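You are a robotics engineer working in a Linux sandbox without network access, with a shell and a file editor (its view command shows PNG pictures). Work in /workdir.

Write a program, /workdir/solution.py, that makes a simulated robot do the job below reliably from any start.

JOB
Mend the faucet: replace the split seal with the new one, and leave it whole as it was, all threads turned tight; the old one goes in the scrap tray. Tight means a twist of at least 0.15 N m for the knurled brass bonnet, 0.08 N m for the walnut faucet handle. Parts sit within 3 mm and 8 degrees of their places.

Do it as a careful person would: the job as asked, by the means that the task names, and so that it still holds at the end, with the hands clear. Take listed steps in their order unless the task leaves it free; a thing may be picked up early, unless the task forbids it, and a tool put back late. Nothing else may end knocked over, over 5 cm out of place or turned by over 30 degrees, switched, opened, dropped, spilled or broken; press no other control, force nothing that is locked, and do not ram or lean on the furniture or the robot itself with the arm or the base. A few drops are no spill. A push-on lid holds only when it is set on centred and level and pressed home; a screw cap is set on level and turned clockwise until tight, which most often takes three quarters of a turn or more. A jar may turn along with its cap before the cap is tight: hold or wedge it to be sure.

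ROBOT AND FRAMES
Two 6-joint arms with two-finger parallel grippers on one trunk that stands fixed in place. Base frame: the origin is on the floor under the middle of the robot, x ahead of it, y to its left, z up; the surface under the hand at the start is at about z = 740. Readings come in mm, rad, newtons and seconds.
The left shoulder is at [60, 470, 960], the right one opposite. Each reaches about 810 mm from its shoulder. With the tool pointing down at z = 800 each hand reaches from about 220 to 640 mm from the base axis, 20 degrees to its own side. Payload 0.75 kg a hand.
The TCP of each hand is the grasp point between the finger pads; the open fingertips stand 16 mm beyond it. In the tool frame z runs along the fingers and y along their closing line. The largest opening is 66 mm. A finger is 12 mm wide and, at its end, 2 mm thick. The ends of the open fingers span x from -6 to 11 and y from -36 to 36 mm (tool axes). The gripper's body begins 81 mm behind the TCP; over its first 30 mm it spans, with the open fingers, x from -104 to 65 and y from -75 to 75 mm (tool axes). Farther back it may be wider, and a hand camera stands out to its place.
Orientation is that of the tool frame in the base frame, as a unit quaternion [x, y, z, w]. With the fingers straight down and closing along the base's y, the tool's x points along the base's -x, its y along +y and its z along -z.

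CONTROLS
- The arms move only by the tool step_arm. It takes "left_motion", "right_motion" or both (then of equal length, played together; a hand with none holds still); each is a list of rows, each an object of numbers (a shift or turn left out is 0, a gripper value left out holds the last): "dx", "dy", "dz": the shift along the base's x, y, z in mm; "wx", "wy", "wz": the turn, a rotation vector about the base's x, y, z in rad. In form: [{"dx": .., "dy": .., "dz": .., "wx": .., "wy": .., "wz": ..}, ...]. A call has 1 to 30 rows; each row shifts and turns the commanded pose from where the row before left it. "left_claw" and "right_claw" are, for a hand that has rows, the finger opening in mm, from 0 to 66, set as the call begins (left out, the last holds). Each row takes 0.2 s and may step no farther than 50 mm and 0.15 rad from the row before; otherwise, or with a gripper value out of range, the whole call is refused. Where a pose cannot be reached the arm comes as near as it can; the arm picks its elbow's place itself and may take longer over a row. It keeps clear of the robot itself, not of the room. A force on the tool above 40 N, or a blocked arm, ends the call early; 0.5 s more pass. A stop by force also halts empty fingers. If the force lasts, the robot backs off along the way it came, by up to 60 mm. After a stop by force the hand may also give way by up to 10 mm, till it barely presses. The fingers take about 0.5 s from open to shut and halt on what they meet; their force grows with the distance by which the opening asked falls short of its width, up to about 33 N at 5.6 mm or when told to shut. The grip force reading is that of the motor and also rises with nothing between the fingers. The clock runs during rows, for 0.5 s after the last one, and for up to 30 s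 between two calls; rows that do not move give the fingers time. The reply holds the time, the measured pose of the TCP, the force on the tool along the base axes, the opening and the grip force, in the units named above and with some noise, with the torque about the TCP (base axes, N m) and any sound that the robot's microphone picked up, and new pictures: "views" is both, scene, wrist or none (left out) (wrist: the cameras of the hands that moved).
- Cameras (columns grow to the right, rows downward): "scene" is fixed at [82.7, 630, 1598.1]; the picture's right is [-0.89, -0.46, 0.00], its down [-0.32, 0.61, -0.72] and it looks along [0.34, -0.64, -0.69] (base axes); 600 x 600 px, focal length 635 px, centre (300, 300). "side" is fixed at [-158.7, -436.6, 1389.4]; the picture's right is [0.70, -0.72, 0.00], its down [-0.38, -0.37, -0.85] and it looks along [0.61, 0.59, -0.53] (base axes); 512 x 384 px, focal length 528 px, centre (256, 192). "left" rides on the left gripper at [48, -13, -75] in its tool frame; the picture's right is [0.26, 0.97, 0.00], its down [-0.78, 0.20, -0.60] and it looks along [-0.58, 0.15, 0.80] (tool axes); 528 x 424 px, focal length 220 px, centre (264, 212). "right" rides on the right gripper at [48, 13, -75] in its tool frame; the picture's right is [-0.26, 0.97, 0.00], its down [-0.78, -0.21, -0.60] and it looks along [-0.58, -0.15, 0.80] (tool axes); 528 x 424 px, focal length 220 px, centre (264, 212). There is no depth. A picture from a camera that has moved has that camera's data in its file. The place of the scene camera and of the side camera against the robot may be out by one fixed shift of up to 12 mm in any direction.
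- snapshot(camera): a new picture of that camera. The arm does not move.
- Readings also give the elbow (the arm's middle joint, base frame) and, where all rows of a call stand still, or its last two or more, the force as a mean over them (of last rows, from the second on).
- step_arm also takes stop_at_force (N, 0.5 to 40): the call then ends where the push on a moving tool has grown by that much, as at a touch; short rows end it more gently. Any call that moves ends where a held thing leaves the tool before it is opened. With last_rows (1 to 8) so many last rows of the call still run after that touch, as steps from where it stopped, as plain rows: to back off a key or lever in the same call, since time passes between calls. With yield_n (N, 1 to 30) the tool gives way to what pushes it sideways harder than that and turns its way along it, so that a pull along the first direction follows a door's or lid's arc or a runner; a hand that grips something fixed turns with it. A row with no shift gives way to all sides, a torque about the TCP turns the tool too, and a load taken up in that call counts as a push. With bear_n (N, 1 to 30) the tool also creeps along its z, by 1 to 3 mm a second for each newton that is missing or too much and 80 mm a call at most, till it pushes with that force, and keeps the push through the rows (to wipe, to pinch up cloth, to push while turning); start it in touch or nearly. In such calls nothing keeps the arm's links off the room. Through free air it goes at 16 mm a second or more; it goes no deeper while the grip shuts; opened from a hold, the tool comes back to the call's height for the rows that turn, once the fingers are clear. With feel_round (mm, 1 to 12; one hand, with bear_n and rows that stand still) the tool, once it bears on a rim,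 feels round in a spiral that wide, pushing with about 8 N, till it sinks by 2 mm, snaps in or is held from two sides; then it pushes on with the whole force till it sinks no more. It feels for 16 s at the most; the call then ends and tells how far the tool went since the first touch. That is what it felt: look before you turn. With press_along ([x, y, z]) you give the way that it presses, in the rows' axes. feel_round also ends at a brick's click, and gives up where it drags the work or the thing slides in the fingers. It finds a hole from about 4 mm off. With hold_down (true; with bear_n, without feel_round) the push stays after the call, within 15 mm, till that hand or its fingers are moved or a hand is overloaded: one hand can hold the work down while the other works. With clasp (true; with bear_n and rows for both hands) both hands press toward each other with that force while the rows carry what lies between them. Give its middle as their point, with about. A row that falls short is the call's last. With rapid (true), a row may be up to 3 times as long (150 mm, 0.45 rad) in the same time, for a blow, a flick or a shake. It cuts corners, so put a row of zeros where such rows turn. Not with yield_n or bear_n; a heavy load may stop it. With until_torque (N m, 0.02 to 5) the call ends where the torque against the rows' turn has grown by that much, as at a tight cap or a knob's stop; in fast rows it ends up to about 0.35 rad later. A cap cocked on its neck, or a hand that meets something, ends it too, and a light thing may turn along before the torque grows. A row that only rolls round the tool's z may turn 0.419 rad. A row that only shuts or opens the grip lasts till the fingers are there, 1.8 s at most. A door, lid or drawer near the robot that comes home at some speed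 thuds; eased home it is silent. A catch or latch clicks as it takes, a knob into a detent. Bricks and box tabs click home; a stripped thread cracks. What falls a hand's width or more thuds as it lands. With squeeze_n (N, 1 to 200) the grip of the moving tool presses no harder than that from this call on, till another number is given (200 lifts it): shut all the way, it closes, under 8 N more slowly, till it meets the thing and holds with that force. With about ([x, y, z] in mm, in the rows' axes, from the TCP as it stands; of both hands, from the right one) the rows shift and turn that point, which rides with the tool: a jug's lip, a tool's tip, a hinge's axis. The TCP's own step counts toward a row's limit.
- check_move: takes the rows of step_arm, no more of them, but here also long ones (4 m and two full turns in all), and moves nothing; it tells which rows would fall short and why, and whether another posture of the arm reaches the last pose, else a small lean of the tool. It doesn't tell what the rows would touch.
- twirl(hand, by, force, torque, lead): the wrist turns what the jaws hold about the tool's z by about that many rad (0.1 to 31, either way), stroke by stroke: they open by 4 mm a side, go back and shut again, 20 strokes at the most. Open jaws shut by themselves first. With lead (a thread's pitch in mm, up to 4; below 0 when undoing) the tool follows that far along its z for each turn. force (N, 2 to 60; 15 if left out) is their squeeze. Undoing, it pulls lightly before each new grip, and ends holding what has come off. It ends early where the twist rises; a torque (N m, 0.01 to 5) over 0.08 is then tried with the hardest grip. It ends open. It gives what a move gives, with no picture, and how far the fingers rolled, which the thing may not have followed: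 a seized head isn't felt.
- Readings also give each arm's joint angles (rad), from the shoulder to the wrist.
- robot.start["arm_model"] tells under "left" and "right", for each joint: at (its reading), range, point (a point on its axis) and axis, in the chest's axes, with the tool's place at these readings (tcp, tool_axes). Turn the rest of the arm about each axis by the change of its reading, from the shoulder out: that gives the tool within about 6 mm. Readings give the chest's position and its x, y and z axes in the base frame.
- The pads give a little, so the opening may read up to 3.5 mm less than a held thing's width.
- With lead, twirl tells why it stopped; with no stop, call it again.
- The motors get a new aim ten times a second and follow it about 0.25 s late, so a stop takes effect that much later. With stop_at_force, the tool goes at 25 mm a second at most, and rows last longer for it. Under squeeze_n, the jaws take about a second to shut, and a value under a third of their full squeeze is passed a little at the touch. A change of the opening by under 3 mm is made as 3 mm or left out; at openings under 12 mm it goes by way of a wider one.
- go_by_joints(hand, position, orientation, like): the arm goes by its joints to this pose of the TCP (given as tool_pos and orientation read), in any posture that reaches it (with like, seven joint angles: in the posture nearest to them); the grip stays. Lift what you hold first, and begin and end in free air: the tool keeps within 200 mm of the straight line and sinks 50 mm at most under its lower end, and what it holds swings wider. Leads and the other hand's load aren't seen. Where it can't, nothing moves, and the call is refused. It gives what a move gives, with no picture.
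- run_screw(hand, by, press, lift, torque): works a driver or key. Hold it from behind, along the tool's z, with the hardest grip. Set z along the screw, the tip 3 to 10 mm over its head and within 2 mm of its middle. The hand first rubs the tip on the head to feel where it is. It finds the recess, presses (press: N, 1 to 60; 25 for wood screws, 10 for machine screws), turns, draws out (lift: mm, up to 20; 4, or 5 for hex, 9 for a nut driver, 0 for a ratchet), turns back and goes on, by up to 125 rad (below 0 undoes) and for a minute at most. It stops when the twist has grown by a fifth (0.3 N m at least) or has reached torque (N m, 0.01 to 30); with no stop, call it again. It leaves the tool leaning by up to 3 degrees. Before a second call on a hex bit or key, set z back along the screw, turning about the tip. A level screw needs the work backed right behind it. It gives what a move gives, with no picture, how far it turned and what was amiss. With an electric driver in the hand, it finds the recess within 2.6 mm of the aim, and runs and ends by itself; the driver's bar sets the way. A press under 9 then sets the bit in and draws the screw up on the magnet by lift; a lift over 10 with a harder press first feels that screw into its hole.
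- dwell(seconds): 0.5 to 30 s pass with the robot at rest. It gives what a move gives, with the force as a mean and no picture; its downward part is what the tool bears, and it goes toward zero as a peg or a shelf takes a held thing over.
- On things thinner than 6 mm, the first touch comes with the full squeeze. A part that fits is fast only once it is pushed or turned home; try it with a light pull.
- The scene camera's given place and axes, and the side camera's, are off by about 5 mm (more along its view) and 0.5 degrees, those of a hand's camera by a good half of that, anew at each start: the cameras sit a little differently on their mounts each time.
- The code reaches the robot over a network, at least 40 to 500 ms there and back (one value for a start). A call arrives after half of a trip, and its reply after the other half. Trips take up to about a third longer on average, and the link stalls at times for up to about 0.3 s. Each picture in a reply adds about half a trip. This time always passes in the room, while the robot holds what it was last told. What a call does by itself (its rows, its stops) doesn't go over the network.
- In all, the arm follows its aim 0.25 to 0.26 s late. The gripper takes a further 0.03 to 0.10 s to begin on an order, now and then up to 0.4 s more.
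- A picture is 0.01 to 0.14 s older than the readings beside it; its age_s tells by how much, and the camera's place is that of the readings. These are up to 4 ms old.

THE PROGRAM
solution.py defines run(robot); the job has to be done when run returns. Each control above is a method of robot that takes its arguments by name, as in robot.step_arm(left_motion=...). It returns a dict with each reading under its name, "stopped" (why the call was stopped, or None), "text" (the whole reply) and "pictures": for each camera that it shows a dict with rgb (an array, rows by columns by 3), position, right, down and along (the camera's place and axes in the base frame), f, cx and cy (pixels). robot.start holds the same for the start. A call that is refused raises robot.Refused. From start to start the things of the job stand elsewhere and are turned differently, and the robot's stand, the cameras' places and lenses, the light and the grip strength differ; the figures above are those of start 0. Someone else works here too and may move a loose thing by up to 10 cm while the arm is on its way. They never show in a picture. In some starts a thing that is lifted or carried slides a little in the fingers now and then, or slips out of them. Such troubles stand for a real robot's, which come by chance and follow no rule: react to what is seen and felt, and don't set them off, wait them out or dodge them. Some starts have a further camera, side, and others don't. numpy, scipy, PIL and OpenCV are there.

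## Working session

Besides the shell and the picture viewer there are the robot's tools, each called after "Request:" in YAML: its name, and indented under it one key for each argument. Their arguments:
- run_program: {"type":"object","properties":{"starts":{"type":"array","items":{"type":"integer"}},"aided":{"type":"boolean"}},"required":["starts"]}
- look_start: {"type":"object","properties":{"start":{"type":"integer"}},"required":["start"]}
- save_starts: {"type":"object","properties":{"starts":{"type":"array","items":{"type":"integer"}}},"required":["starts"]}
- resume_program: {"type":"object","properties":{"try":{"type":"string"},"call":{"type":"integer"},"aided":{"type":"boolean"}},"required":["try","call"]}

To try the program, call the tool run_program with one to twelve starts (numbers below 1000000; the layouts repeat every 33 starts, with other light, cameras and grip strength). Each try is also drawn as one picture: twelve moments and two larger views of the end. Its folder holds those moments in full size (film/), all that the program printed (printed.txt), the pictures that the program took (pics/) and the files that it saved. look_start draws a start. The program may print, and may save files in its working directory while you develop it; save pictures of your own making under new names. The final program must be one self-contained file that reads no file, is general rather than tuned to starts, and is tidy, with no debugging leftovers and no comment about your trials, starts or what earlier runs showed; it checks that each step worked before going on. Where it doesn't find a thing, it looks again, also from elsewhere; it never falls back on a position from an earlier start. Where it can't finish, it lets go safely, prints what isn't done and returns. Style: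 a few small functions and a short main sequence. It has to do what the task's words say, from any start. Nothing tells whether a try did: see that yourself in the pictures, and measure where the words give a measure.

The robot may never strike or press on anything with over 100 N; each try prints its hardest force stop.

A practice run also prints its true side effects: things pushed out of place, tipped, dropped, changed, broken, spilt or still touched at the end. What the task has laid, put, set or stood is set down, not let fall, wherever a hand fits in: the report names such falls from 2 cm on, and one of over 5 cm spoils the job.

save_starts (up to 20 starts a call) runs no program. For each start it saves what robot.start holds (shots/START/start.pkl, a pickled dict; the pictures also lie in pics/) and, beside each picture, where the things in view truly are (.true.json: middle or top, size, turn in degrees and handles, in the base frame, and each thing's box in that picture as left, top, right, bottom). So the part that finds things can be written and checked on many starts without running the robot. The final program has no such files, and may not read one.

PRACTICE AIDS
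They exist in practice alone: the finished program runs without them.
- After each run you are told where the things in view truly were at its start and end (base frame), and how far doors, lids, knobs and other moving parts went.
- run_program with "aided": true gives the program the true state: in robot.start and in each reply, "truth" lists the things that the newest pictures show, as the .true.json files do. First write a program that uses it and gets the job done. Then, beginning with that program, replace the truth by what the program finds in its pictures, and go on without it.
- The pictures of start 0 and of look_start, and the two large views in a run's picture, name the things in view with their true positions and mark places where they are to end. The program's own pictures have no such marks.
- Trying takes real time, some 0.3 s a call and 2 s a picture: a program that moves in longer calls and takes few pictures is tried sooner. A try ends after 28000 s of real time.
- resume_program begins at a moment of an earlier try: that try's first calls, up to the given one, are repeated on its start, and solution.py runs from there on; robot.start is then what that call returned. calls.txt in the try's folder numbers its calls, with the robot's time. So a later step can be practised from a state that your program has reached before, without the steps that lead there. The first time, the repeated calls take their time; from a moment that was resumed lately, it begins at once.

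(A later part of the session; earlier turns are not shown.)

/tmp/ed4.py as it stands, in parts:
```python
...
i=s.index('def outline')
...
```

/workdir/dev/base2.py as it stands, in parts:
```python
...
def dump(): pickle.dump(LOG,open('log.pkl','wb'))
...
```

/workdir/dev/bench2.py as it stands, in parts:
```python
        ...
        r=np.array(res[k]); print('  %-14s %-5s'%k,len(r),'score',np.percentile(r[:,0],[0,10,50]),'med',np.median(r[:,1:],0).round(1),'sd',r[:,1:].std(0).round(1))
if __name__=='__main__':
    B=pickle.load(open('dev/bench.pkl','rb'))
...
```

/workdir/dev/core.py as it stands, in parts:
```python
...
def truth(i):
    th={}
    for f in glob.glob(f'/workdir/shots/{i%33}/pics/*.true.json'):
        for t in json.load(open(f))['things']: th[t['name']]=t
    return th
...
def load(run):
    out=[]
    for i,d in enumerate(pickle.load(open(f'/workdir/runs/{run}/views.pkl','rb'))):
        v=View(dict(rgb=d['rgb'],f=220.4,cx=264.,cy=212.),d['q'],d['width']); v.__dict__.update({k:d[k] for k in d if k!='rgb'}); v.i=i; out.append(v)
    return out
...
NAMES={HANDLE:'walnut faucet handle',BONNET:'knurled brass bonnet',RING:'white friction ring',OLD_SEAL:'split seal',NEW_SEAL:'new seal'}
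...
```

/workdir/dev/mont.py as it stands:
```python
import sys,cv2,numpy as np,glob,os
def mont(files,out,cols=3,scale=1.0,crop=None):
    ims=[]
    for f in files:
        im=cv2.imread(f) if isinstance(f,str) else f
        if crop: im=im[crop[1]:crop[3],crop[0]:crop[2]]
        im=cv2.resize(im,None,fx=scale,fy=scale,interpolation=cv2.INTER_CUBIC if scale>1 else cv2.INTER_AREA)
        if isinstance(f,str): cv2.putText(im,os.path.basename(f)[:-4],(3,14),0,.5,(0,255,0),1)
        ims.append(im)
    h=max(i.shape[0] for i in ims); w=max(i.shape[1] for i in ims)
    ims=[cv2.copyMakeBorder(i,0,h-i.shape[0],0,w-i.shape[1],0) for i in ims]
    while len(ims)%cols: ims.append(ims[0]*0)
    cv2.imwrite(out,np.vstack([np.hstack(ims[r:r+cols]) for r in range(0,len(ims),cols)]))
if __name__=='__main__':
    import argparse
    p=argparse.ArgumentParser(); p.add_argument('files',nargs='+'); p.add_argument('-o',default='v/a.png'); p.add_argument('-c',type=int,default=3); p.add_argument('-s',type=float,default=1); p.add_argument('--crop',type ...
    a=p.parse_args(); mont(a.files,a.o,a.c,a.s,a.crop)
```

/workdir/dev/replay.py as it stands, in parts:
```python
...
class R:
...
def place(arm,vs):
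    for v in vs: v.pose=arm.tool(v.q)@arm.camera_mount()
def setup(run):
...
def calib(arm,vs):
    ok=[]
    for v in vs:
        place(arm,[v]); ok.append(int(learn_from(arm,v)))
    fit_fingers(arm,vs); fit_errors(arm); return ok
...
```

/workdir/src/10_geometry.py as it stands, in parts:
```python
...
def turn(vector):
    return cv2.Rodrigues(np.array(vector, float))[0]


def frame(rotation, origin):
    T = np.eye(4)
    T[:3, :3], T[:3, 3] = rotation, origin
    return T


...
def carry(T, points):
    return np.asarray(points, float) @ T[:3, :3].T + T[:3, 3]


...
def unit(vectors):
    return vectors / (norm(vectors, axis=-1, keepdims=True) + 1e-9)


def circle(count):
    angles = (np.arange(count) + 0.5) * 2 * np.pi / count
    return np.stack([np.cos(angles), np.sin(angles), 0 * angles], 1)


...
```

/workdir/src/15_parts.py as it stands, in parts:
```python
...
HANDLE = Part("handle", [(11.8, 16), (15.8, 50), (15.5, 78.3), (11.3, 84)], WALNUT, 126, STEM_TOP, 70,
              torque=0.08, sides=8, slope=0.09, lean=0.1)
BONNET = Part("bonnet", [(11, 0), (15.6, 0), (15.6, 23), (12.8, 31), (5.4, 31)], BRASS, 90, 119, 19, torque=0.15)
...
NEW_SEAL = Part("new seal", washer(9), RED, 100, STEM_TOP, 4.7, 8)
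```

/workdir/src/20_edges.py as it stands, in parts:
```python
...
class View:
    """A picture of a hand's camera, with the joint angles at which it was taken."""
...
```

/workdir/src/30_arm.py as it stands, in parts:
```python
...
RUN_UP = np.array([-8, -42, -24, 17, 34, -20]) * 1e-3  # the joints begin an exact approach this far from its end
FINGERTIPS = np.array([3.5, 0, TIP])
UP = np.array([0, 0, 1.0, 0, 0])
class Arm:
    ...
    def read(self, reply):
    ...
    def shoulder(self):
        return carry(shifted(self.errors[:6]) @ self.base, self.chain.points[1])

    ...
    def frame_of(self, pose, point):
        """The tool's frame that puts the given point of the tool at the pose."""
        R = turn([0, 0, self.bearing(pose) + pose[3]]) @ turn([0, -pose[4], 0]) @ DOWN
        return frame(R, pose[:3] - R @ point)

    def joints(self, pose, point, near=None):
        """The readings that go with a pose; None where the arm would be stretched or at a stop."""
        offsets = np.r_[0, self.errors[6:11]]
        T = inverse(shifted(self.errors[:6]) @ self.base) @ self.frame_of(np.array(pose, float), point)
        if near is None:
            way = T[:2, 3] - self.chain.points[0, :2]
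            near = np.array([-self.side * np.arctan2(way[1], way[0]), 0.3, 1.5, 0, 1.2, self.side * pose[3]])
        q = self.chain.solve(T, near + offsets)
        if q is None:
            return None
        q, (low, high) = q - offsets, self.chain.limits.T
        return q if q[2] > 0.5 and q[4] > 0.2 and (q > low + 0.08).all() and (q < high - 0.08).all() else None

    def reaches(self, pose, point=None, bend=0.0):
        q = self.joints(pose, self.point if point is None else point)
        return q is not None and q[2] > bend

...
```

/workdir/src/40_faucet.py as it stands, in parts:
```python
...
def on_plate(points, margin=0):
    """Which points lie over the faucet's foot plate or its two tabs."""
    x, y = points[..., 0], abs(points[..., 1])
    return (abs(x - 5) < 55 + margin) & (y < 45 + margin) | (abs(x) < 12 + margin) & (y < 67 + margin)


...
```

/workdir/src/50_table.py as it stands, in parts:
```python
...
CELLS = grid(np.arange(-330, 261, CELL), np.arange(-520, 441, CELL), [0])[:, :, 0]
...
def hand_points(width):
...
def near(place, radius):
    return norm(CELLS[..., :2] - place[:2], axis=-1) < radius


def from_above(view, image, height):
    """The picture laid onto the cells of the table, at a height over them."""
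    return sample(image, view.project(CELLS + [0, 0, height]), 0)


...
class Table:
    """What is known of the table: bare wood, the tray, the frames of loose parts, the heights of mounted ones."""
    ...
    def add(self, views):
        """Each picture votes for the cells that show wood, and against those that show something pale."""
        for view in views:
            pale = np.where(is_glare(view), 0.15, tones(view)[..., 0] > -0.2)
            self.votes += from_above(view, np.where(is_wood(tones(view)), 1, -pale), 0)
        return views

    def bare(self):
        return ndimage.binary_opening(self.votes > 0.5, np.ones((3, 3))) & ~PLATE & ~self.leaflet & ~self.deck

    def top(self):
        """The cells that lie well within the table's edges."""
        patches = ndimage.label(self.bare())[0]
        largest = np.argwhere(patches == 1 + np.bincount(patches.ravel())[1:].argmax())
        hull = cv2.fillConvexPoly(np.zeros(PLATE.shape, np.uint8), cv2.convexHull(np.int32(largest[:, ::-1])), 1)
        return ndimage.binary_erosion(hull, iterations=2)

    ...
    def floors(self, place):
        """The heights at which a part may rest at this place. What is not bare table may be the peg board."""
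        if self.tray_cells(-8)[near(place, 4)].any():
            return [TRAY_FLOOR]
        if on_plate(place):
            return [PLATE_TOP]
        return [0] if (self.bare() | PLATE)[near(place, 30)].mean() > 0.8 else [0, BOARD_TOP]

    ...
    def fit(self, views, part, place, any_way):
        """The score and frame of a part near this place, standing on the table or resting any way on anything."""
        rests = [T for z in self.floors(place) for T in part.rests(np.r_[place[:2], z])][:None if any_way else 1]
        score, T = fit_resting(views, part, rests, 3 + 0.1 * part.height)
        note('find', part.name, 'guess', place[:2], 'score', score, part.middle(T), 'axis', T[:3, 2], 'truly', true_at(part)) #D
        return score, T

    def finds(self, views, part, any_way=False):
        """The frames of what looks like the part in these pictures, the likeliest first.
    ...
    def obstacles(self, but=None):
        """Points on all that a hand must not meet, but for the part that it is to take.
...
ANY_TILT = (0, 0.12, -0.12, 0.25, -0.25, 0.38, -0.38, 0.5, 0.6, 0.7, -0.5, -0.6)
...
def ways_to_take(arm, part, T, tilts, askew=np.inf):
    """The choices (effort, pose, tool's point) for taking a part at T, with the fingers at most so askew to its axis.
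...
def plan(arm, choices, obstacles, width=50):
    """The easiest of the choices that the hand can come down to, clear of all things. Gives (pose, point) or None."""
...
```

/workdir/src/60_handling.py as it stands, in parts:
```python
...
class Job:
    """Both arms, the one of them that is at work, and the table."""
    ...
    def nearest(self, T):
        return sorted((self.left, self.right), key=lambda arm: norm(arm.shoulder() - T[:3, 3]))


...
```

View /workdir/v/b.png

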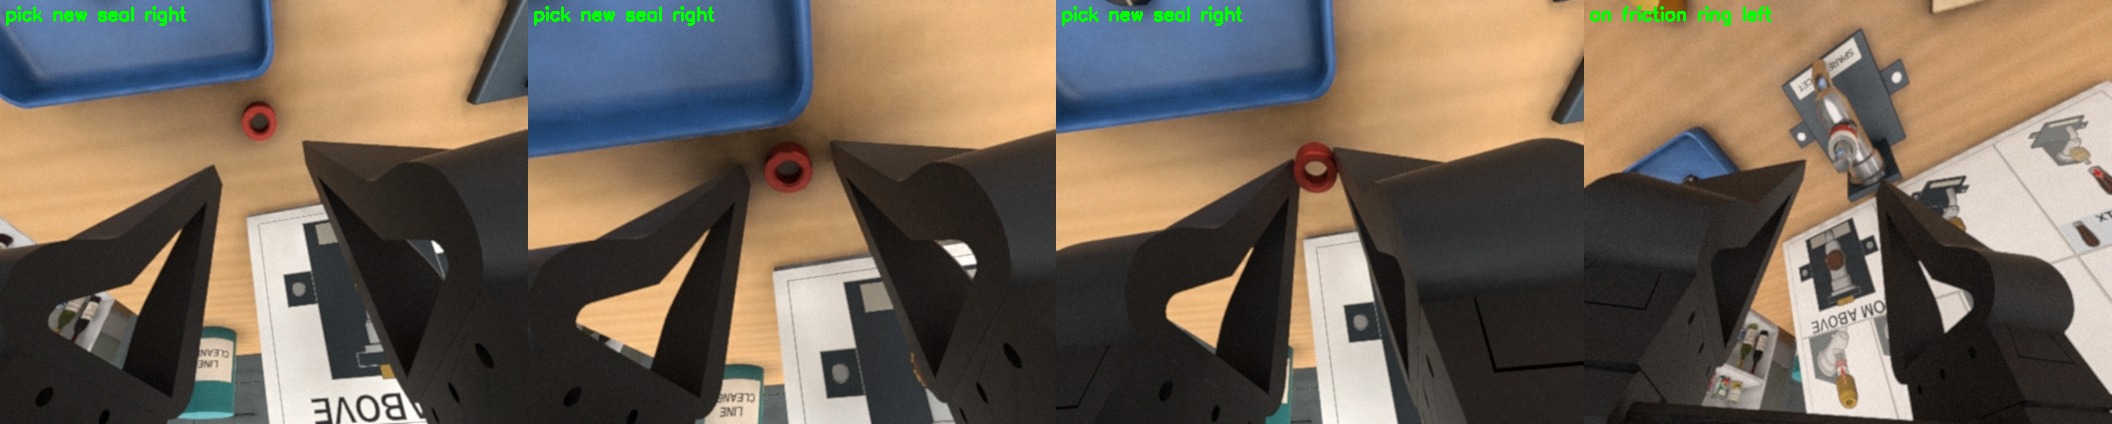

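Request:
run_program:
  starts: [171,172,173,174,175,176,177,178,179,180,182,190]

```text
start 171: the program ran to its end; ended at 1036 s after 632 calls; force stops 0; side effects: none; picture: runs/055_start171/film.png
truly, at the start (base frame, mm): new seal middle [278.0, -106.0, 744.0], turned -47.0 degrees; knurled brass bonnet middle [370.0, 60.0, 845.0], turned -90.0 degrees; walnut faucet handle middle [370.0, 60.0, 908.0], turned -90.0 degrees; scrap top [385.0, -91.0, 744.0], turned 134.0 degrees; scrap tray middle [385.0, -91.0, 753.0], turned 134.0 degrees; peg board middle [313.0, 290.0, 751.0], turned -118.0 degrees
truly, at the end (base frame, mm): knurled brass bonnet middle [370.0, 60.0, 846.0], turned -11.0 degrees; walnut faucet handle middle [370.0, 60.0, 908.0], turned -165.0 degrees; split seal middle [381.0, -88.0, 748.0], turned -104.0 degrees; scrap top [385.0, -91.0, 744.0], turned 134.0 degrees; peg board middle [313.0, 290.0, 751.0], turned -118.0 degrees
The faucet is mended.

start 172: the program ran to its end; ended at 870 s after 471 calls; force stops 0; side effects: none; picture: runs/055_start172/film.png
truly, at the start (base frame, mm): new seal middle [520.0, 38.0, 744.0], turned -139.0 degrees; knurled brass bonnet middle [420.0, 110.0, 845.0], turned -90.0 degrees; walnut faucet handle middle [420.0, 110.0, 908.0], turned -90.0 degrees; scrap top [422.0, -133.0, 744.0], turned -109.0 degrees; scrap tray middle [422.0, -133.0, 753.0], turned -109.0 degrees; peg board middle [384.0, 353.0, 751.0], turned -73.0 degrees
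truly, at the end (base frame, mm): new seal middle [552.0, 89.0, 744.0], turned -134.0 degrees; knurled brass bonnet middle [330.0, 205.0, 755.0], turned 82.0 degrees; walnut faucet handle middle [306.0, 108.0, 782.0], turned -174.0 degrees; scrap top [423.0, -133.0, 744.0], turned -109.0 degrees; peg board middle [384.0, 353.0, 751.0], turned -73.0 degrees; scrap tray middle [423.0, -133.0, 753.0], turned -109.0 degrees
Trouble: the new seal is not where it was
Trouble: no hand gets at the new seal
Trouble: no hand gets at the new seal
Trouble: no hand gets at the new seal
Trouble: no hand gets at the new seal
Trouble: no hand gets at the new seal
Trouble: the new seal is nowhere to be seen
Trouble: the new seal is nowhere to be seen
Not done: mount the new seal, mount the friction ring, mount the bonnet, mount the handle.

start 173: the program ran to its end; ended at 837 s after 541 calls; force stops 0; side effects: none; picture: runs/055_start173/film.png
truly, at the start (base frame, mm): new seal middle [362.0, -53.0, 744.0], turned -179.0 degrees; knurled brass bonnet middle [470.0, 160.0, 845.0], turned -90.0 degrees; walnut faucet handle middle [470.0, 160.0, 908.0], turned -90.0 degrees; scrap top [450.0, 18.0, 744.0], turned -176.0 degrees; scrap tray middle [450.0, 18.0, 753.0], turned -176.0 degrees; peg board middle [300.0, 384.0, 751.0], turned -91.0 degrees
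truly, at the end (base frame, mm): new seal middle [470.0, 161.0, 845.0], turned 160.0 degrees; knurled brass bonnet middle [470.0, 160.0, 846.0], turned -162.0 degrees; walnut faucet handle middle [470.0, 160.0, 908.0], turned -170.0 degrees; split seal middle [452.0, 16.0, 748.0], turned -135.0 degrees; scrap top [450.0, 18.0, 744.0], turned -176.0 degrees; peg board middle [300.0, 384.0, 751.0], turned -91.0 degrees
The faucet is mended.

start 174: the program ran to its end; ended at 1018 s after 556 calls; force stops 0; side effects: none; picture: runs/055_start174/film.png
truly, at the start (base frame, mm): new seal middle [348.0, 183.0, 744.0], turned -139.0 degrees; knurled brass bonnet middle [470.0, 210.0, 845.0], turned -90.0 degrees; walnut faucet handle middle [470.0, 210.0, 908.0], turned -90.0 degrees; scrap top [392.0, 63.0, 744.0], turned -96.0 degrees; peg board middle [336.0, 393.0, 751.0], turned -68.0 degrees; scrap tray middle [392.0, 63.0, 753.0], turned -96.0 degrees; leaflet middle [665.0, 293.0, 873.0], turned -92.0 degrees
truly, at the end (base frame, mm): new seal middle [470.0, 209.0, 845.0], turned -118.0 degrees; knurled brass bonnet middle [470.0, 210.0, 846.0], turned 167.0 degrees; walnut faucet handle middle [470.0, 210.0, 908.0], turned -165.0 degrees; split seal middle [390.0, 64.0, 748.0], turned -66.0 degrees; scrap top [392.0, 63.0, 744.0], turned -96.0 degrees; peg board middle [336.0, 393.0, 751.0], turned -68.0 degrees
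Trouble: the new seal is not where it was
The faucet is mended.

start 175: the program ran to its end; ended at 987 s after 595 calls; force stops 0; side effects: none; picture: runs/055_start175/film.png
truly, at the start (base frame, mm): new seal middle [223.0, -75.0, 744.0], turned 153.0 degrees; knurled brass bonnet middle [370.0, 60.0, 845.0], turned -90.0 degrees; walnut faucet handle middle [370.0, 60.0, 908.0], turned -90.0 degrees; scrap top [403.0, -183.0, 744.0], turned 106.0 degrees; scrap tray middle [403.0, -183.0, 753.0], turned 106.0 degrees; peg board middle [318.0, 309.0, 751.0], turned -116.0 degrees
truly, at the end (base frame, mm): new seal middle [370.0, 60.0, 845.0], turned -94.0 degrees; knurled brass bonnet middle [370.0, 60.0, 846.0], turned -151.0 degrees; walnut faucet handle middle [370.0, 60.0, 908.0], turned -163.0 degrees; scrap top [404.0, -185.0, 744.0], turned 106.0 degrees; peg board middle [318.0, 309.0, 751.0], turned -116.0 degrees; scrap tray middle [404.0, -185.0, 753.0], turned 106.0 degrees
The faucet is mended.

start 176: the program ran to its end; ended at 1298 s after 851 calls; force stops 0; side effects: none; picture: runs/055_start176/film.png
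truly, at the start (base frame, mm): new seal middle [326.0, -15.0, 744.0], turned 55.0 degrees; knurled brass bonnet middle [470.0, 60.0, 845.0], turned -90.0 degrees; walnut faucet handle middle [470.0, 60.0, 908.0], turned -90.0 degrees; scrap top [465.0, -192.0, 744.0], turned -3.0 degrees; peg board middle [337.0, 201.0, 751.0], turned -106.0 degrees; scrap tray middle [465.0, -192.0, 753.0], turned -3.0 degrees
truly, at the end (base frame, mm): new seal middle [470.0, 59.0, 844.0], turned 66.0 degrees; knurled brass bonnet middle [470.0, 60.0, 846.0], turned -87.0 degrees; walnut faucet handle middle [470.0, 60.0, 908.0], turned -104.0 degrees; split seal middle [470.0, -201.0, 748.0], turned -3.0 degrees; scrap top [465.0, -192.0, 744.0], turned -3.0 degrees; peg board middle [337.0, 201.0, 751.0], turned -106.0 degrees; scrap tray middle [465.0, -192.0, 753.0], turned -3.0 degrees
Trouble: the split seal is not where it was
The faucet is mended.

start 177: the program ran to its end; ended at 1398 s after 914 calls; force stops 0; side effects: none; picture: runs/055_start177/film.png
truly, at the start (base frame, mm): new seal middle [443.0, -84.0, 744.0], turned 145.0 degrees; knurled brass bonnet middle [420.0, 10.0, 845.0], turned -90.0 degrees; walnut faucet handle middle [420.0, 10.0, 908.0], turned -90.0 degrees; scrap top [414.0, -234.0, 744.0], turned -101.0 degrees; peg board middle [335.0, 217.0, 751.0], turned -66.0 degrees; scrap tray middle [414.0, -234.0, 753.0], turned -101.0 degrees; leaflet middle [612.0, 41.0, 873.0], turned -91.0 degrees
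truly, at the end (base frame, mm): knurled brass bonnet middle [420.0, 10.0, 845.0], turned -107.0 degrees; walnut faucet handle middle [420.0, 10.0, 909.0], turned -99.0 degrees; split seal middle [414.0, -241.0, 748.0], turned 119.0 degrees; scrap top [414.0, -234.0, 744.0], turned -101.0 degrees; peg board middle [335.0, 217.0, 751.0], turned -66.0 degrees; scrap tray middle [414.0, -234.0, 753.0], turned -101.0 degrees
The faucet is mended.

start 178: the program ran to its end; ended at 948 s after 580 calls; force stops 0; side effects: none; picture: runs/055_start178/film.png
truly, at the start (base frame, mm): new seal middle [311.0, -34.0, 744.0], turned -20.0 degrees; knurled brass bonnet middle [420.0, 110.0, 845.0], turned -90.0 degrees; walnut faucet handle middle [420.0, 110.0, 908.0], turned -90.0 degrees; scrap top [462.0, -85.0, 744.0], turned -101.0 degrees; scrap tray middle [462.0, -85.0, 753.0], turned -101.0 degrees; peg board middle [423.0, 397.0, 751.0], turned -72.0 degrees
truly, at the end (base frame, mm): new seal middle [420.0, 109.0, 845.0], turned 0.0 degrees; knurled brass bonnet middle [420.0, 110.0, 846.0], turned 8.0 degrees; walnut faucet handle middle [420.0, 110.0, 908.0], turned -164.0 degrees; split seal middle [463.0, -88.0, 748.0], turned -62.0 degrees; scrap top [462.0, -85.0, 744.0], turned -101.0 degrees; peg board middle [423.0, 397.0, 751.0], turned -72.0 degrees
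The faucet is mended.

start 179: the program ran to its end; ended at 904 s after 589 calls; force stops 0; side effects: none; picture: runs/055_start179/film.png
truly, at the start (base frame, mm): new seal middle [531.0, 24.0, 744.0], turned -28.0 degrees; knurled brass bonnet middle [470.0, 160.0, 845.0], turned -90.0 degrees; walnut faucet handle middle [470.0, 160.0, 908.0], turned -90.0 degrees; scrap top [372.0, -25.0, 744.0], turned 39.0 degrees; scrap tray middle [372.0, -25.0, 753.0], turned 39.0 degrees
truly, at the end (base frame, mm): new seal middle [470.0, 159.0, 845.0], turned -52.0 degrees; knurled brass bonnet middle [470.0, 160.0, 846.0], turned -162.0 degrees; walnut faucet handle middle [470.0, 160.0, 908.0], turned -179.0 degrees; split seal middle [371.0, -27.0, 748.0], turned -104.0 degrees; scrap top [372.0, -25.0, 744.0], turned 39.0 degrees; peg board middle [484.0, 403.0, 751.0], turned -114.0 degrees
The faucet is mended.

start 180: the program ran to its end; ended at 1392 s after 863 calls; force stops 0; side effects: none; picture: runs/055_start180/film.png
truly, at the start (base frame, mm): new seal middle [352.0, -13.0, 744.0], turned -139.0 degrees; knurled brass bonnet middle [470.0, 60.0, 845.0], turned -90.0 degrees; walnut faucet handle middle [470.0, 60.0, 908.0], turned -90.0 degrees; scrap top [351.0, -209.0, 744.0], turned 150.0 degrees; scrap tray middle [351.0, -209.0, 753.0], turned 150.0 degrees
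truly, at the end (base frame, mm): new seal middle [470.0, 60.0, 844.0], turned 123.0 degrees; knurled brass bonnet middle [470.0, 60.0, 846.0], turned -88.0 degrees; walnut faucet handle middle [470.0, 60.0, 908.0], turned -31.0 degrees; split seal middle [352.0, -216.0, 748.0], turned -103.0 degrees; scrap top [351.0, -209.0, 744.0], turned 150.0 degrees; peg board middle [400.0, 313.0, 751.0], turned -74.0 degrees; scrap tray middle [351.0, -209.0, 753.0], turned 150.0 degrees
Trouble: the left arm was stopped (stopped in row 2 (left hand): the held thing left the tool; the commanded pose is now the measured one)
The faucet is mended.

start 182: the program ran to its end; ended at 1529 s after 869 calls; force stops 0; side effects: none; picture: runs/055_start182/film.png
truly, at the start (base frame, mm): new seal middle [443.0, -51.0, 744.0], turned -25.0 degrees; knurled brass bonnet middle [470.0, 60.0, 845.0], turned -90.0 degrees; walnut faucet handle middle [470.0, 60.0, 908.0], turned -90.0 degrees; scrap top [415.0, -187.0, 744.0], turned 42.0 degrees; scrap tray middle [415.0, -187.0, 753.0], turned 42.0 degrees
truly, at the end (base frame, mm): knurled brass bonnet middle [470.0, 60.0, 846.0], turned -93.0 degrees; walnut faucet handle middle [470.0, 60.0, 908.0], turned -108.0 degrees; split seal middle [415.0, -191.0, 748.0], turned -106.0 degrees; scrap top [415.0, -187.0, 744.0], turned 42.0 degrees; peg board middle [464.0, 325.0, 751.0], turned -90.0 degrees; scrap tray middle [415.0, -187.0, 753.0], turned 42.0 degrees
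The faucet is mended.

start 190: the program ran to its end; ended at 991 s after 562 calls; force stops 0; side effects: none; picture: runs/055_start190/film.png
truly, at the start (base frame, mm): new seal middle [286.0, 19.0, 744.0], turned 35.0 degrees; knurled brass bonnet middle [370.0, 60.0, 845.0], turned -90.0 degrees; walnut faucet handle middle [370.0, 60.0, 908.0], turned -90.0 degrees; scrap top [395.0, -99.0, 744.0], turned -144.0 degrees; scrap tray middle [395.0, -99.0, 753.0], turned -144.0 degrees; peg board middle [362.0, 288.0, 751.0], turned -117.0 degrees; leaflet middle [645.0, 135.0, 873.0], turned -101.0 degrees
truly, at the end (base frame, mm): new seal middle [370.0, 60.0, 845.0], turned 71.0 degrees; knurled brass bonnet middle [370.0, 60.0, 846.0], turned -142.0 degrees; walnut faucet handle middle [370.0, 60.0, 908.0], turned -163.0 degrees; split seal middle [396.0, -105.0, 748.0], turned -102.0 degrees; scrap top [395.0, -99.0, 744.0], turned -144.0 degrees; peg board middle [362.0, 288.0, 751.0], turned -117.0 degrees
The faucet is mended.
```

```bash
cd /workdir; python3 - <<'E'
import cv2,numpy as np,glob,os,sys
sys.path.insert(0,'dev')
from mont import mont
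fs=sorted(glob.glob('runs/055_start172/pics/*.png'),key=lambda f:int(os.path.basename(f).split('_')[0]))
print([os.path.basename(f)[:-4] for f in fs[44:56]])
ims=[cv2.putText(cv2.imread(f),os.path.basename(f)[:-4],(2,20),0,.7,(0,255,0),2) for f in fs[46:51]]
ims.append(cv2.resize(cv2.imread(sorted(glob.glob('runs/055_start172/film/*'))[-1]),(528,424)))
mont(ims,'v/b.png',3)
E
```

```text
['345_right', '346_right', '349_right', '355_right', '360_left', '362_left', '368_left', '371_left', '374_left', '378_left', '380_left', '386_left']
```

View /workdir/v/b.png

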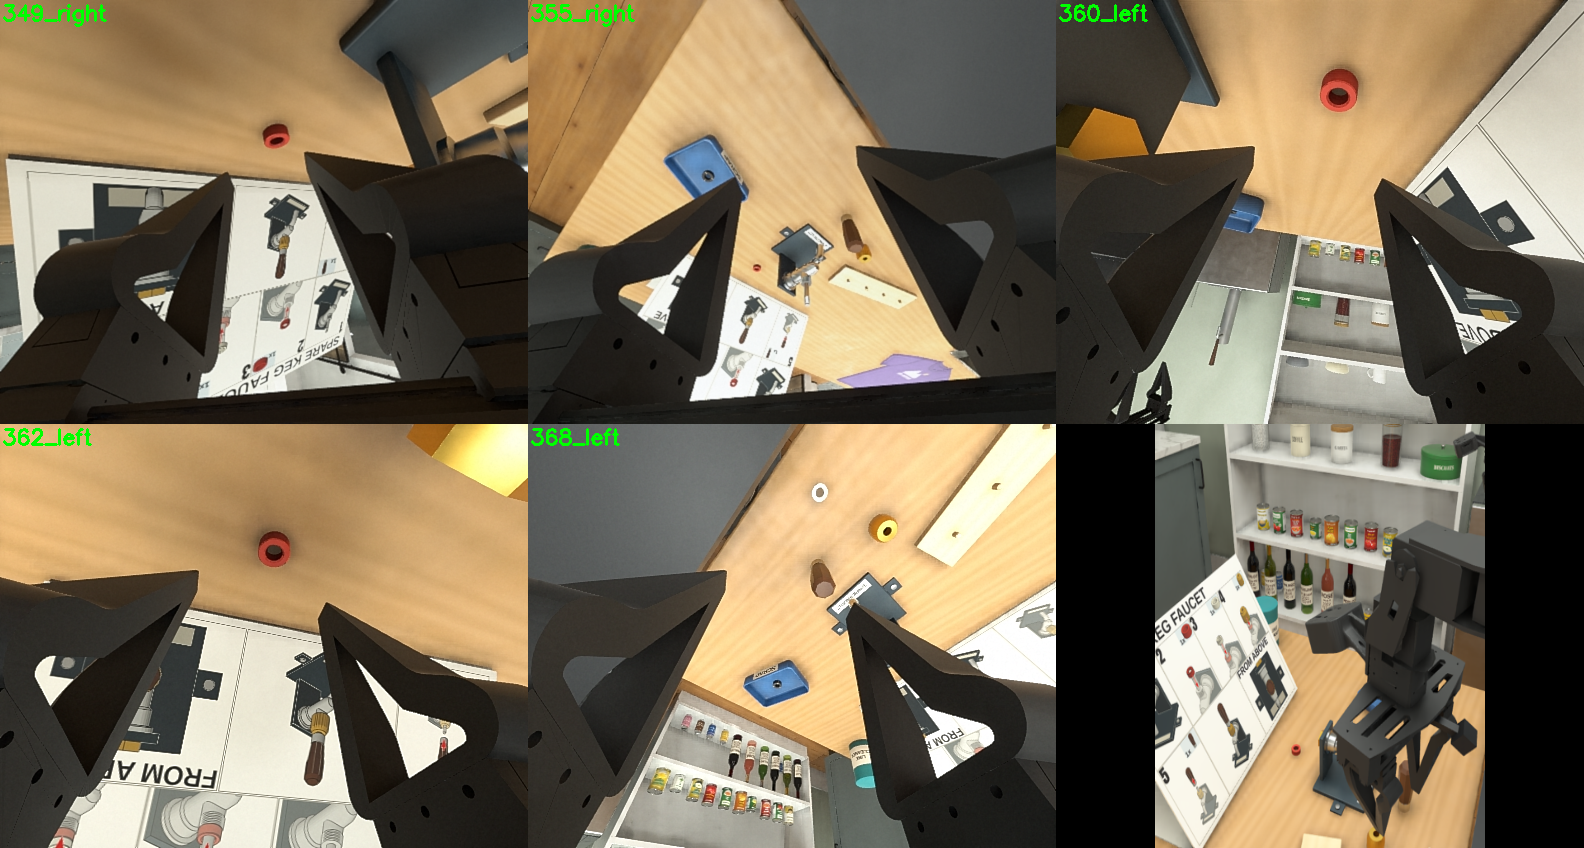

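Request:
save_starts:
  starts: [172]

```text
shots/172: start.pkl, pics/000_scene.true.json, pics/000_right.true.json, pics/000_left.true.json, pics/000_side.true.json
```

```bash
cd /workdir && cat > dev/an56.py <<'E'
"""172: why no grip behind the faucet"""
import core,os
from replay import *
run='055_start172'
job,L,Rv=setup(run)
calib(job.left,L[:8]); place(job.left,L); calib(job.right,Rv[:7]); place(job.right,Rv)
t=job.table=Table(L[:8],job.left.shoulder()); t.add(Rv[:7]); t.stem={}
F=np.array([420,110,740]); by={v.n:v for v in L+Rv}
for p,c in ((BONNET,(330,205,740)),(HANDLE,(306,108,740))): t.places[p]=frame(np.eye(3),c-F)
t.add([by[349],by[355]])
s,T=t.fit([by[360],by[362]],NEW_SEAL,np.array([552,89,740.])-F,True); print(s,T[:3,3]+F,T[:3,2], t.floors(T[:3,3]), job.left.shoulder()+F)
print(truth(172).get('leaflet'))
t.places[NEW_SEAL]=T
ob=t.obstacles(but=NEW_SEAL); hand=hand_points(NEW_SEAL.opening)
for a in (job.left,job.right):
    res=[]
    for e,pose,point in ways_to_take(a,NEW_SEAL,T,ANY_TILT+(.8,.9)):
        pts=carry(a.frame_of(pose,point),hand); d,i=ob.query(np.r_[pts,pts+[0,0,50]]); k=d.argmin()
        beyond=np.r_[8 * unit(pose[:2] - a.shoulder()[:2]), 0, 0, 0]
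        if a.reaches(pose,point): res.append((round(d.min(),1),pose[3:],hand[k%len(hand)],ob.data[i[k]],[int(a.reaches(pose+m,point)) for m in (beyond,beyond+50*UP,-beyond-12*UP)],a.joints(pose,point)[[2,4]]))
    for r in sorted(res,key=lambda r:-r[0])[:14]: print(a.hand,*r)
im=np.median([from_above(v,v.rgb.astype('f4'),0) for v in L[:8]],0)[...,::-1]*.5; im[t.bare()]+=60; im[t.leaflet]=(200,200,200); im[near(T[:3,3],8)]=(0,0,255)
im2=from_above(by[355],by[355].rgb.astype('f4'),0)[...,::-1]; im2[t.leaflet^ndimage.binary_erosion(t.leaflet)]=(0,255,0)
cv2.imwrite('v/a.png',cv2.resize(np.hstack([im,im2]).clip(0,255).astype('u1'),None,fx=3,fy=3,interpolation=0))
E
python3 dev/an56.py
```

```text
0.7712529461653482 [551.75  89.78 740.  ] [0. 0. 1.] [0] [ 55.69 471.71 961.28]
None
left 7.1 [-1.05  0.6 ] [-17.6 -75.  -81. ] [63.32 22.45 90.  ] [0, 1, 1] [0.8 1.1]
left 6.4 [-1.05  0.7 ] [ 24.  75. -81.] [222.   48.   67.2] [0, 1, 1] [0.85 1.08]
left 5.9 [ 2.1 -0.6] [-28. -75. -81.] [222.   48.   67.2] [0, 1, 1] [0.83 1.08]
left 5.0 [ 2.1 -0.5] [ 13.6  75.  -81. ] [63.32 22.45 90.  ] [0, 1, 1] [0.77 1.12]
left 2.8 [ 2.45 -0.38] [ -5.33  56.7  -70.67] [66.82  6.37 83.08] [1, 1, 1] [0.93 0.94]
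left 2.7 [-0.7   0.38] [  7.33 -56.7  -81.  ] [66.82  6.37 90.  ] [1, 1, 1] [0.88 0.97]
left 2.3 [-0.35  0.25] [ 24. -75. -81.] [ 44.68 -22.45  90.  ] [0, 1, 1] [0.78 1.06]
left 2.2 [ 2.45 -0.25] [-18.    56.7  -70.67] [66.82  6.37 83.08] [0, 1, 1] [0.73 1.13]
left 2.0 [-2.45 -0.25] [-105.    -12.5   -99.75] [ -1.09 -10.95  86.89] [0, 1, 1] [0.73 1.13]
left 2.0 [ 2.45 -0.6 ] [ -5.33  56.7  -60.33] [67.68 14.98 62.31] [1, 1, 1] [1.15 0.74]
left 1.9 [ 2.45 -0.5 ] [  7.33  56.7  -81.  ] [66.82  6.37 90.  ] [1, 1, 1] [1.06 0.81]
left 1.8 [0.7  0.38] [ 41.  28. -62.] [66.82  6.37 62.31] [1, 1, 1] [0.88 0.97]
left 1.8 [-0.7  0.9] [-17.6 -75.  -81. ] [46.94 24.09 83.08] [1, 1, 1] [1.29 0.72]
left 1.7 [-2.45 -0.38] [-28.  -12.5 -81. ] [67.68 -9.02 83.08] [1, 1, 1] [0.93 0.94]
```

View /workdir/v/a.png

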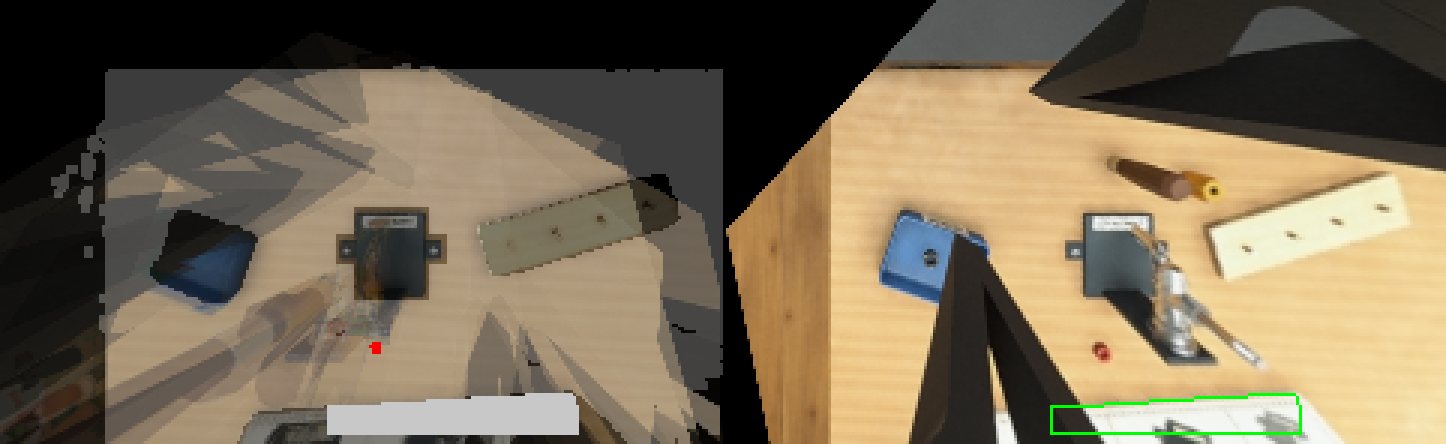

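```bash
cd /workdir && cat >> dev/an56.py <<'E'
a=job.left; print(a.chain.limits.T)
lim=a.chain.limits.copy(); a.chain.limits=lim+[-1,1]
for yaw,tilt in ((-1.05,.6),(-1.05,.7),(-.7,.38),(0,.25),(0.7,.38),(0.7,.25),(0.7,.12),(0,0)):
    pose=np.r_[T[:3,3],yaw,tilt]; beyond=np.r_[8 * unit(pose[:2] - a.shoulder()[:2]), 0, 0, 0]
    print(yaw,tilt,a.joints(pose,NEW_SEAL.point(tilt)),a.joints(pose+beyond,NEW_SEAL.point(tilt)))
E
python3 dev/an56.py | tail -10
```

```text
[[-3.05 -1.82  0.03 -3.05 -1.83 -3.05]
 [ 3.05  1.22  3.11  3.05  2.2   3.05]]
-1.05 0.6 [ 0.49  1.14  0.8   0.63  1.1  -1.5 ] [ 0.49  1.18  0.71  0.61  1.14 -1.46]
-1.05 0.7 [ 0.46  1.13  0.85  0.76  1.08 -1.61] [ 0.46  1.17  0.77  0.74  1.11 -1.57]
-0.7 0.38 [ 0.58  1.06  0.88  0.31  0.97 -0.93] [ 0.58  1.1   0.8   0.3   1.01 -0.92]
0 0.25 [ 0.66  1.08  0.82 -0.02  1.02  0.01] [ 0.66  1.13  0.72 -0.02  1.07  0.01]
0.7 0.38 [ 0.75  1.06  0.88 -0.35  0.97  0.96] [ 0.75  1.1   0.8  -0.34  1.01  0.94]
0.7 0.25 [ 0.72  1.16  0.66 -0.21  1.17  0.83] [ 0.72  1.22  0.53 -0.2   1.23  0.81]
0.7 0.12 None None
0 0 None None
```

Request:
save_starts:
  starts: [169,170,171,173,174,175,176,177]

```text
shots/169: start.pkl, pics/000_scene.true.json, pics/000_right.true.json, pics/000_left.true.json, pics/000_side.true.json
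shots/170: start.pkl, pics/000_scene.true.json, pics/000_right.true.json, pics/000_left.true.json, pics/000_side.true.json
shots/171: start.pkl, pics/000_scene.true.json, pics/000_right.true.json, pics/000_left.true.json, pics/000_side.true.json
shots/173: start.pkl, pics/000_scene.true.json, pics/000_right.true.json, pics/000_left.true.json, pics/000_side.true.json
shots/174: start.pkl, pics/000_scene.true.json, pics/000_right.true.json, pics/000_left.true.json, pics/000_side.true.json
shots/175: start.pkl, pics/000_scene.true.json, pics/000_right.true.json, pics/000_left.true.json, pics/000_side.true.json
shots/176: start.pkl, pics/000_scene.true.json, pics/000_right.true.json, pics/000_left.true.json, pics/000_side.true.json
shots/177: start.pkl, pics/000_scene.true.json, pics/000_right.true.json, pics/000_left.true.json, pics/000_side.true.json
```

```bash
cd /workdir; cat > dev/an57.py <<'E'
"""one surveyed table per layout"""
import core
from replay import *
for n in map(int,sys.argv[1:]):
    run=os.path.basename(sorted(glob.glob(f'/workdir/runs/0[35][3589]_start{n}'))[-1])
    job,L,Rv=setup(run); calib(job.left,L[:8]); place(job.left,L)
    pickle.dump(dict(n=n,L=[v.__dict__ for v in L[:8]],base=job.left.base,errors=job.left.errors),open(f'/tmp/lay{n%33}.pkl','wb')); print(n,end=' ',flush=True)
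E
export OMP_NUM_THREADS=1 OPENBLAS_NUM_THREADS=1
timeout 550 python3 dev/an57.py $(seq 112 128) > /tmp/o1 2>&1 & timeout 550 python3 dev/an57.py $(seq 129 135) $(seq 169 177); wait; cat /tmp/o1; ls /tmp/lay*.pkl | wc -l
```

```text
039_start129 first look rejected 0.48911706 [536. 260.] False
129 130 131 132 133 134 112 113 114 115 116 117 118 119 038_start120 first look rejected 0.46695837 [536. 240.] False
120 121 122 123 124 125 126 127 128 23Traceback (most recent call last):
  File "/workdir/dev/an57.py", line 6, in <module>
    job,L,Rv=setup(run); calib(job.left,L[:8]); place(job.left,L)
             ~~~~~^^^^^
  File "/workdir/dev/replay.py", line 18, in setup
    job=Job(R(int(re.search(r'start(\d+)',run).group(1))))
            ~^^^^^^^^^^^^^^^^^^^^^^^^^^^^^^^^^^^^^^^^^^^^
  File "/workdir/dev/replay.py", line 4, in __init__
    def __init__(s,n): s.start=pickle.load(open(f'/workdir/shots/{n}/start.pkl','rb'))
                                           ~~~~^^^^^^^^^^^^^^^^^^^^^^^^^^^^^^^^^^^^^^
FileNotFoundError: [Errno 2] No such file or directory: '/workdir/shots/135/start.pkl'
```

Request:
save_starts:
  starts: [168]

```text
shots/168: start.pkl, pics/000_scene.true.json, pics/000_right.true.json, pics/000_left.true.json, pics/000_side.true.json
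```

```bash
cd /workdir && export OMP_NUM_THREADS=1 OPENBLAS_NUM_THREADS=1
timeout 300 python3 dev/an57.py $(seq 168 172) > /tmp/o1 2>&1 & timeout 300 python3 dev/an57.py $(seq 173 177); wait; cat /tmp/o1; ls /tmp/lay*.pkl | wc -l
cat > dev/an58.py <<'E'
# per layout: where, 30..100 mm from its place, can the flat new seal be found and taken
import core,os
from replay import *
part=NEW_SEAL; ims=[]; tot=np.zeros(3)
def table(k):
    d=pickle.load(open(f'/tmp/lay{k}.pkl','rb')); job=Job(R(d['n'])); S=[]
    for o in d['L']:
        v=View.__new__(View); v.__dict__.update(o); S.append(v)
    for a in (job.left,job.right): a.base=d['base']
    job.left.errors=d['errors']; t=job.table=Table(S,job.left.shoulder()); t.stem={}
    return job,t,S
if __name__=='__main__':
  for i in map(int,sys.argv[2:]):
    job,t,S=table(i); F0=np.array([*truth(i)[NAMES[HANDLE]]['centre'][:2],740])
    seal=t.finds(S,NEW_SEAL)[0][:3,3] if 'new seal' not in truth(i) else (np.array(truth(i)['new seal']['centre'])-F0)*[1,1,0]; t.votes[near(seal,24)]=2
    im=np.median([from_above(v,v.rgb.astype('f4'),0) for v in S],0)[...,::-1]*.5; im[t.bare()]+=60; im[t.leaflet]=(200,200,200); im[t.deck]=(60,60,60)
    im=cv2.resize(im.clip(0,255).astype('u1'),None,fx=3,fy=3,interpolation=0)
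    free=near(seal,100)&~near(seal,30)&~on_plate(CELLS,part.radius+6)&(CELLS[...,0]+F0[0]>60+116+15)
    for name in ('scrap','peg board','leaflet'):
        b=truth(i).get(name)
        if b: free&=~(np.abs((CELLS-(np.array(b.get('centre',b.get('top')))-F0))@turn([0,0,np.radians(b['yaw'])]))[...,:2]<np.array(b['size'][:2])/2+part.radius+(9 if name=='scrap' else 6)).all(-1)
        elif name=='leaflet': free&=~ndimage.binary_dilation(t.leaflet,iterations=3)
    n=np.zeros(3); top=t.top()&~t.leaflet
    for r,c in np.argwhere(free):
        if r%4 or c%4: continue
        T=t.places[part]=frame(np.eye(3),CELLS[r,c]); ob=t.obstacles(but=part)
        k=2 if not top[r,c] else 1-any(plan(a,ways_to_take(a,part,T,ANY_TILT),ob,part.opening) for a in job.nearest(T))
        n[k]+=1
        cv2.circle(im,(int(c*3+1),int(r*3+1)),4,[(0,200,0),(0,0,255),(0,255,255)][k],-1)
    im=im[40:430,90:560].copy()
    cv2.putText(im,'%s %s'%(i,n),(3,16),0,.5,(0,255,255),1); cv2.imwrite(f'/tmp/{sys.argv[1]}_{i}.png',im); print(i,*n.astype(int),flush=True); tot+=n
  print('ok, none, unseen',tot)
E
(python3 dev/an58.py old $(seq 0 2 32) > /tmp/m1 2>&1 &); (python3 dev/an58.py old $(seq 1 2 32) > /tmp/m2 2>&1 &); sleep 280; cat /tmp/m1 /tmp/m2 | tr '\n' '|'
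```

```text
173 174 175 176 177 168 169 170 171 172 33
0 101 0 3|2 66 0 0|4 101 0 0|6 89 0 0|8 91 0 0|10 76 0 0|12 50 0 0|14 57 43 0|16 42 1 3|18 84 0 0|20 98 0 0|22 63 0 0|24 58 0 0|26 84 0 0|28 93 0 0|30 100 0 0|32 108 0 7|ok, none, unseen [1361.   44.   13.]|1 98 0 0|3 96 0 0|5 112 0 3|7 52 39 0|9 71 2 0|11 98 0 4|13 111 0 0|15 103 0 0|17 78 0 0|19 97 0 0|21 78 0 0|23 51 11 0|25 82 0 0|27 81 0 0|29 77 0 0|31 80 0 0|ok, none, unseen [1365.   52.    7.]|
```

```bash
cd /workdir && cat dev/sub.py; python3 - <<'E'
def sub(p,a,b):
    s=open(p).read(); assert s.count(a)==1,(p,a); open(p,'w').write(s.replace(a,b))
sub('src/30_arm.py','''        return q if q[2] > 0.5 and q[4] > 0.2 and (q > low + 0.08).all() and (q < high - 0.08).all() else None''',
'''        return q if q[2] > 0.5 and q[4] > 0.2 and (q > low + SPARE).all() and (q < high - SPARE).all() else None''')
sub('src/30_arm.py','''FINGERTIPS =''','''SPARE = np.array([80, 15, 80, 80, 80, 80]) * 1e-3  # the joints keep this far from their stops
FINGERTIPS =''')
E
export OMP_NUM_THREADS=1 OPENBLAS_NUM_THREADS=1
python3 dev/an58.py new 7 23 0 32 > /tmp/m1 2>&1 & python3 dev/an58.py new 14 16 11 9; wait; cat /tmp/m1
python3 - <<'E'
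import cv2,sys
sys.path.insert(0,'/workdir/dev')
from mont import mont
mont([cv2.imread(f'/tmp/new_{i}.png') for i in (7,14,23,9,0,32,16,11)],'/workdir/v/a.png',4)
E
```

```text
def sub(p,*pairs):
    s=open(p).read()
    for a,b in pairs:
        assert a in s,(p,a); s=s.replace(a,b)
    open(p,'w').write(s)
14 66 34 0
16 42 1 3
11 98 0 4
9 71 2 0
ok, none, unseen [277.  37.   7.]
7 66 25 0
23 51 11 0
0 101 0 3
32 108 0 7
ok, none, unseen [326.  36.  10.]
```

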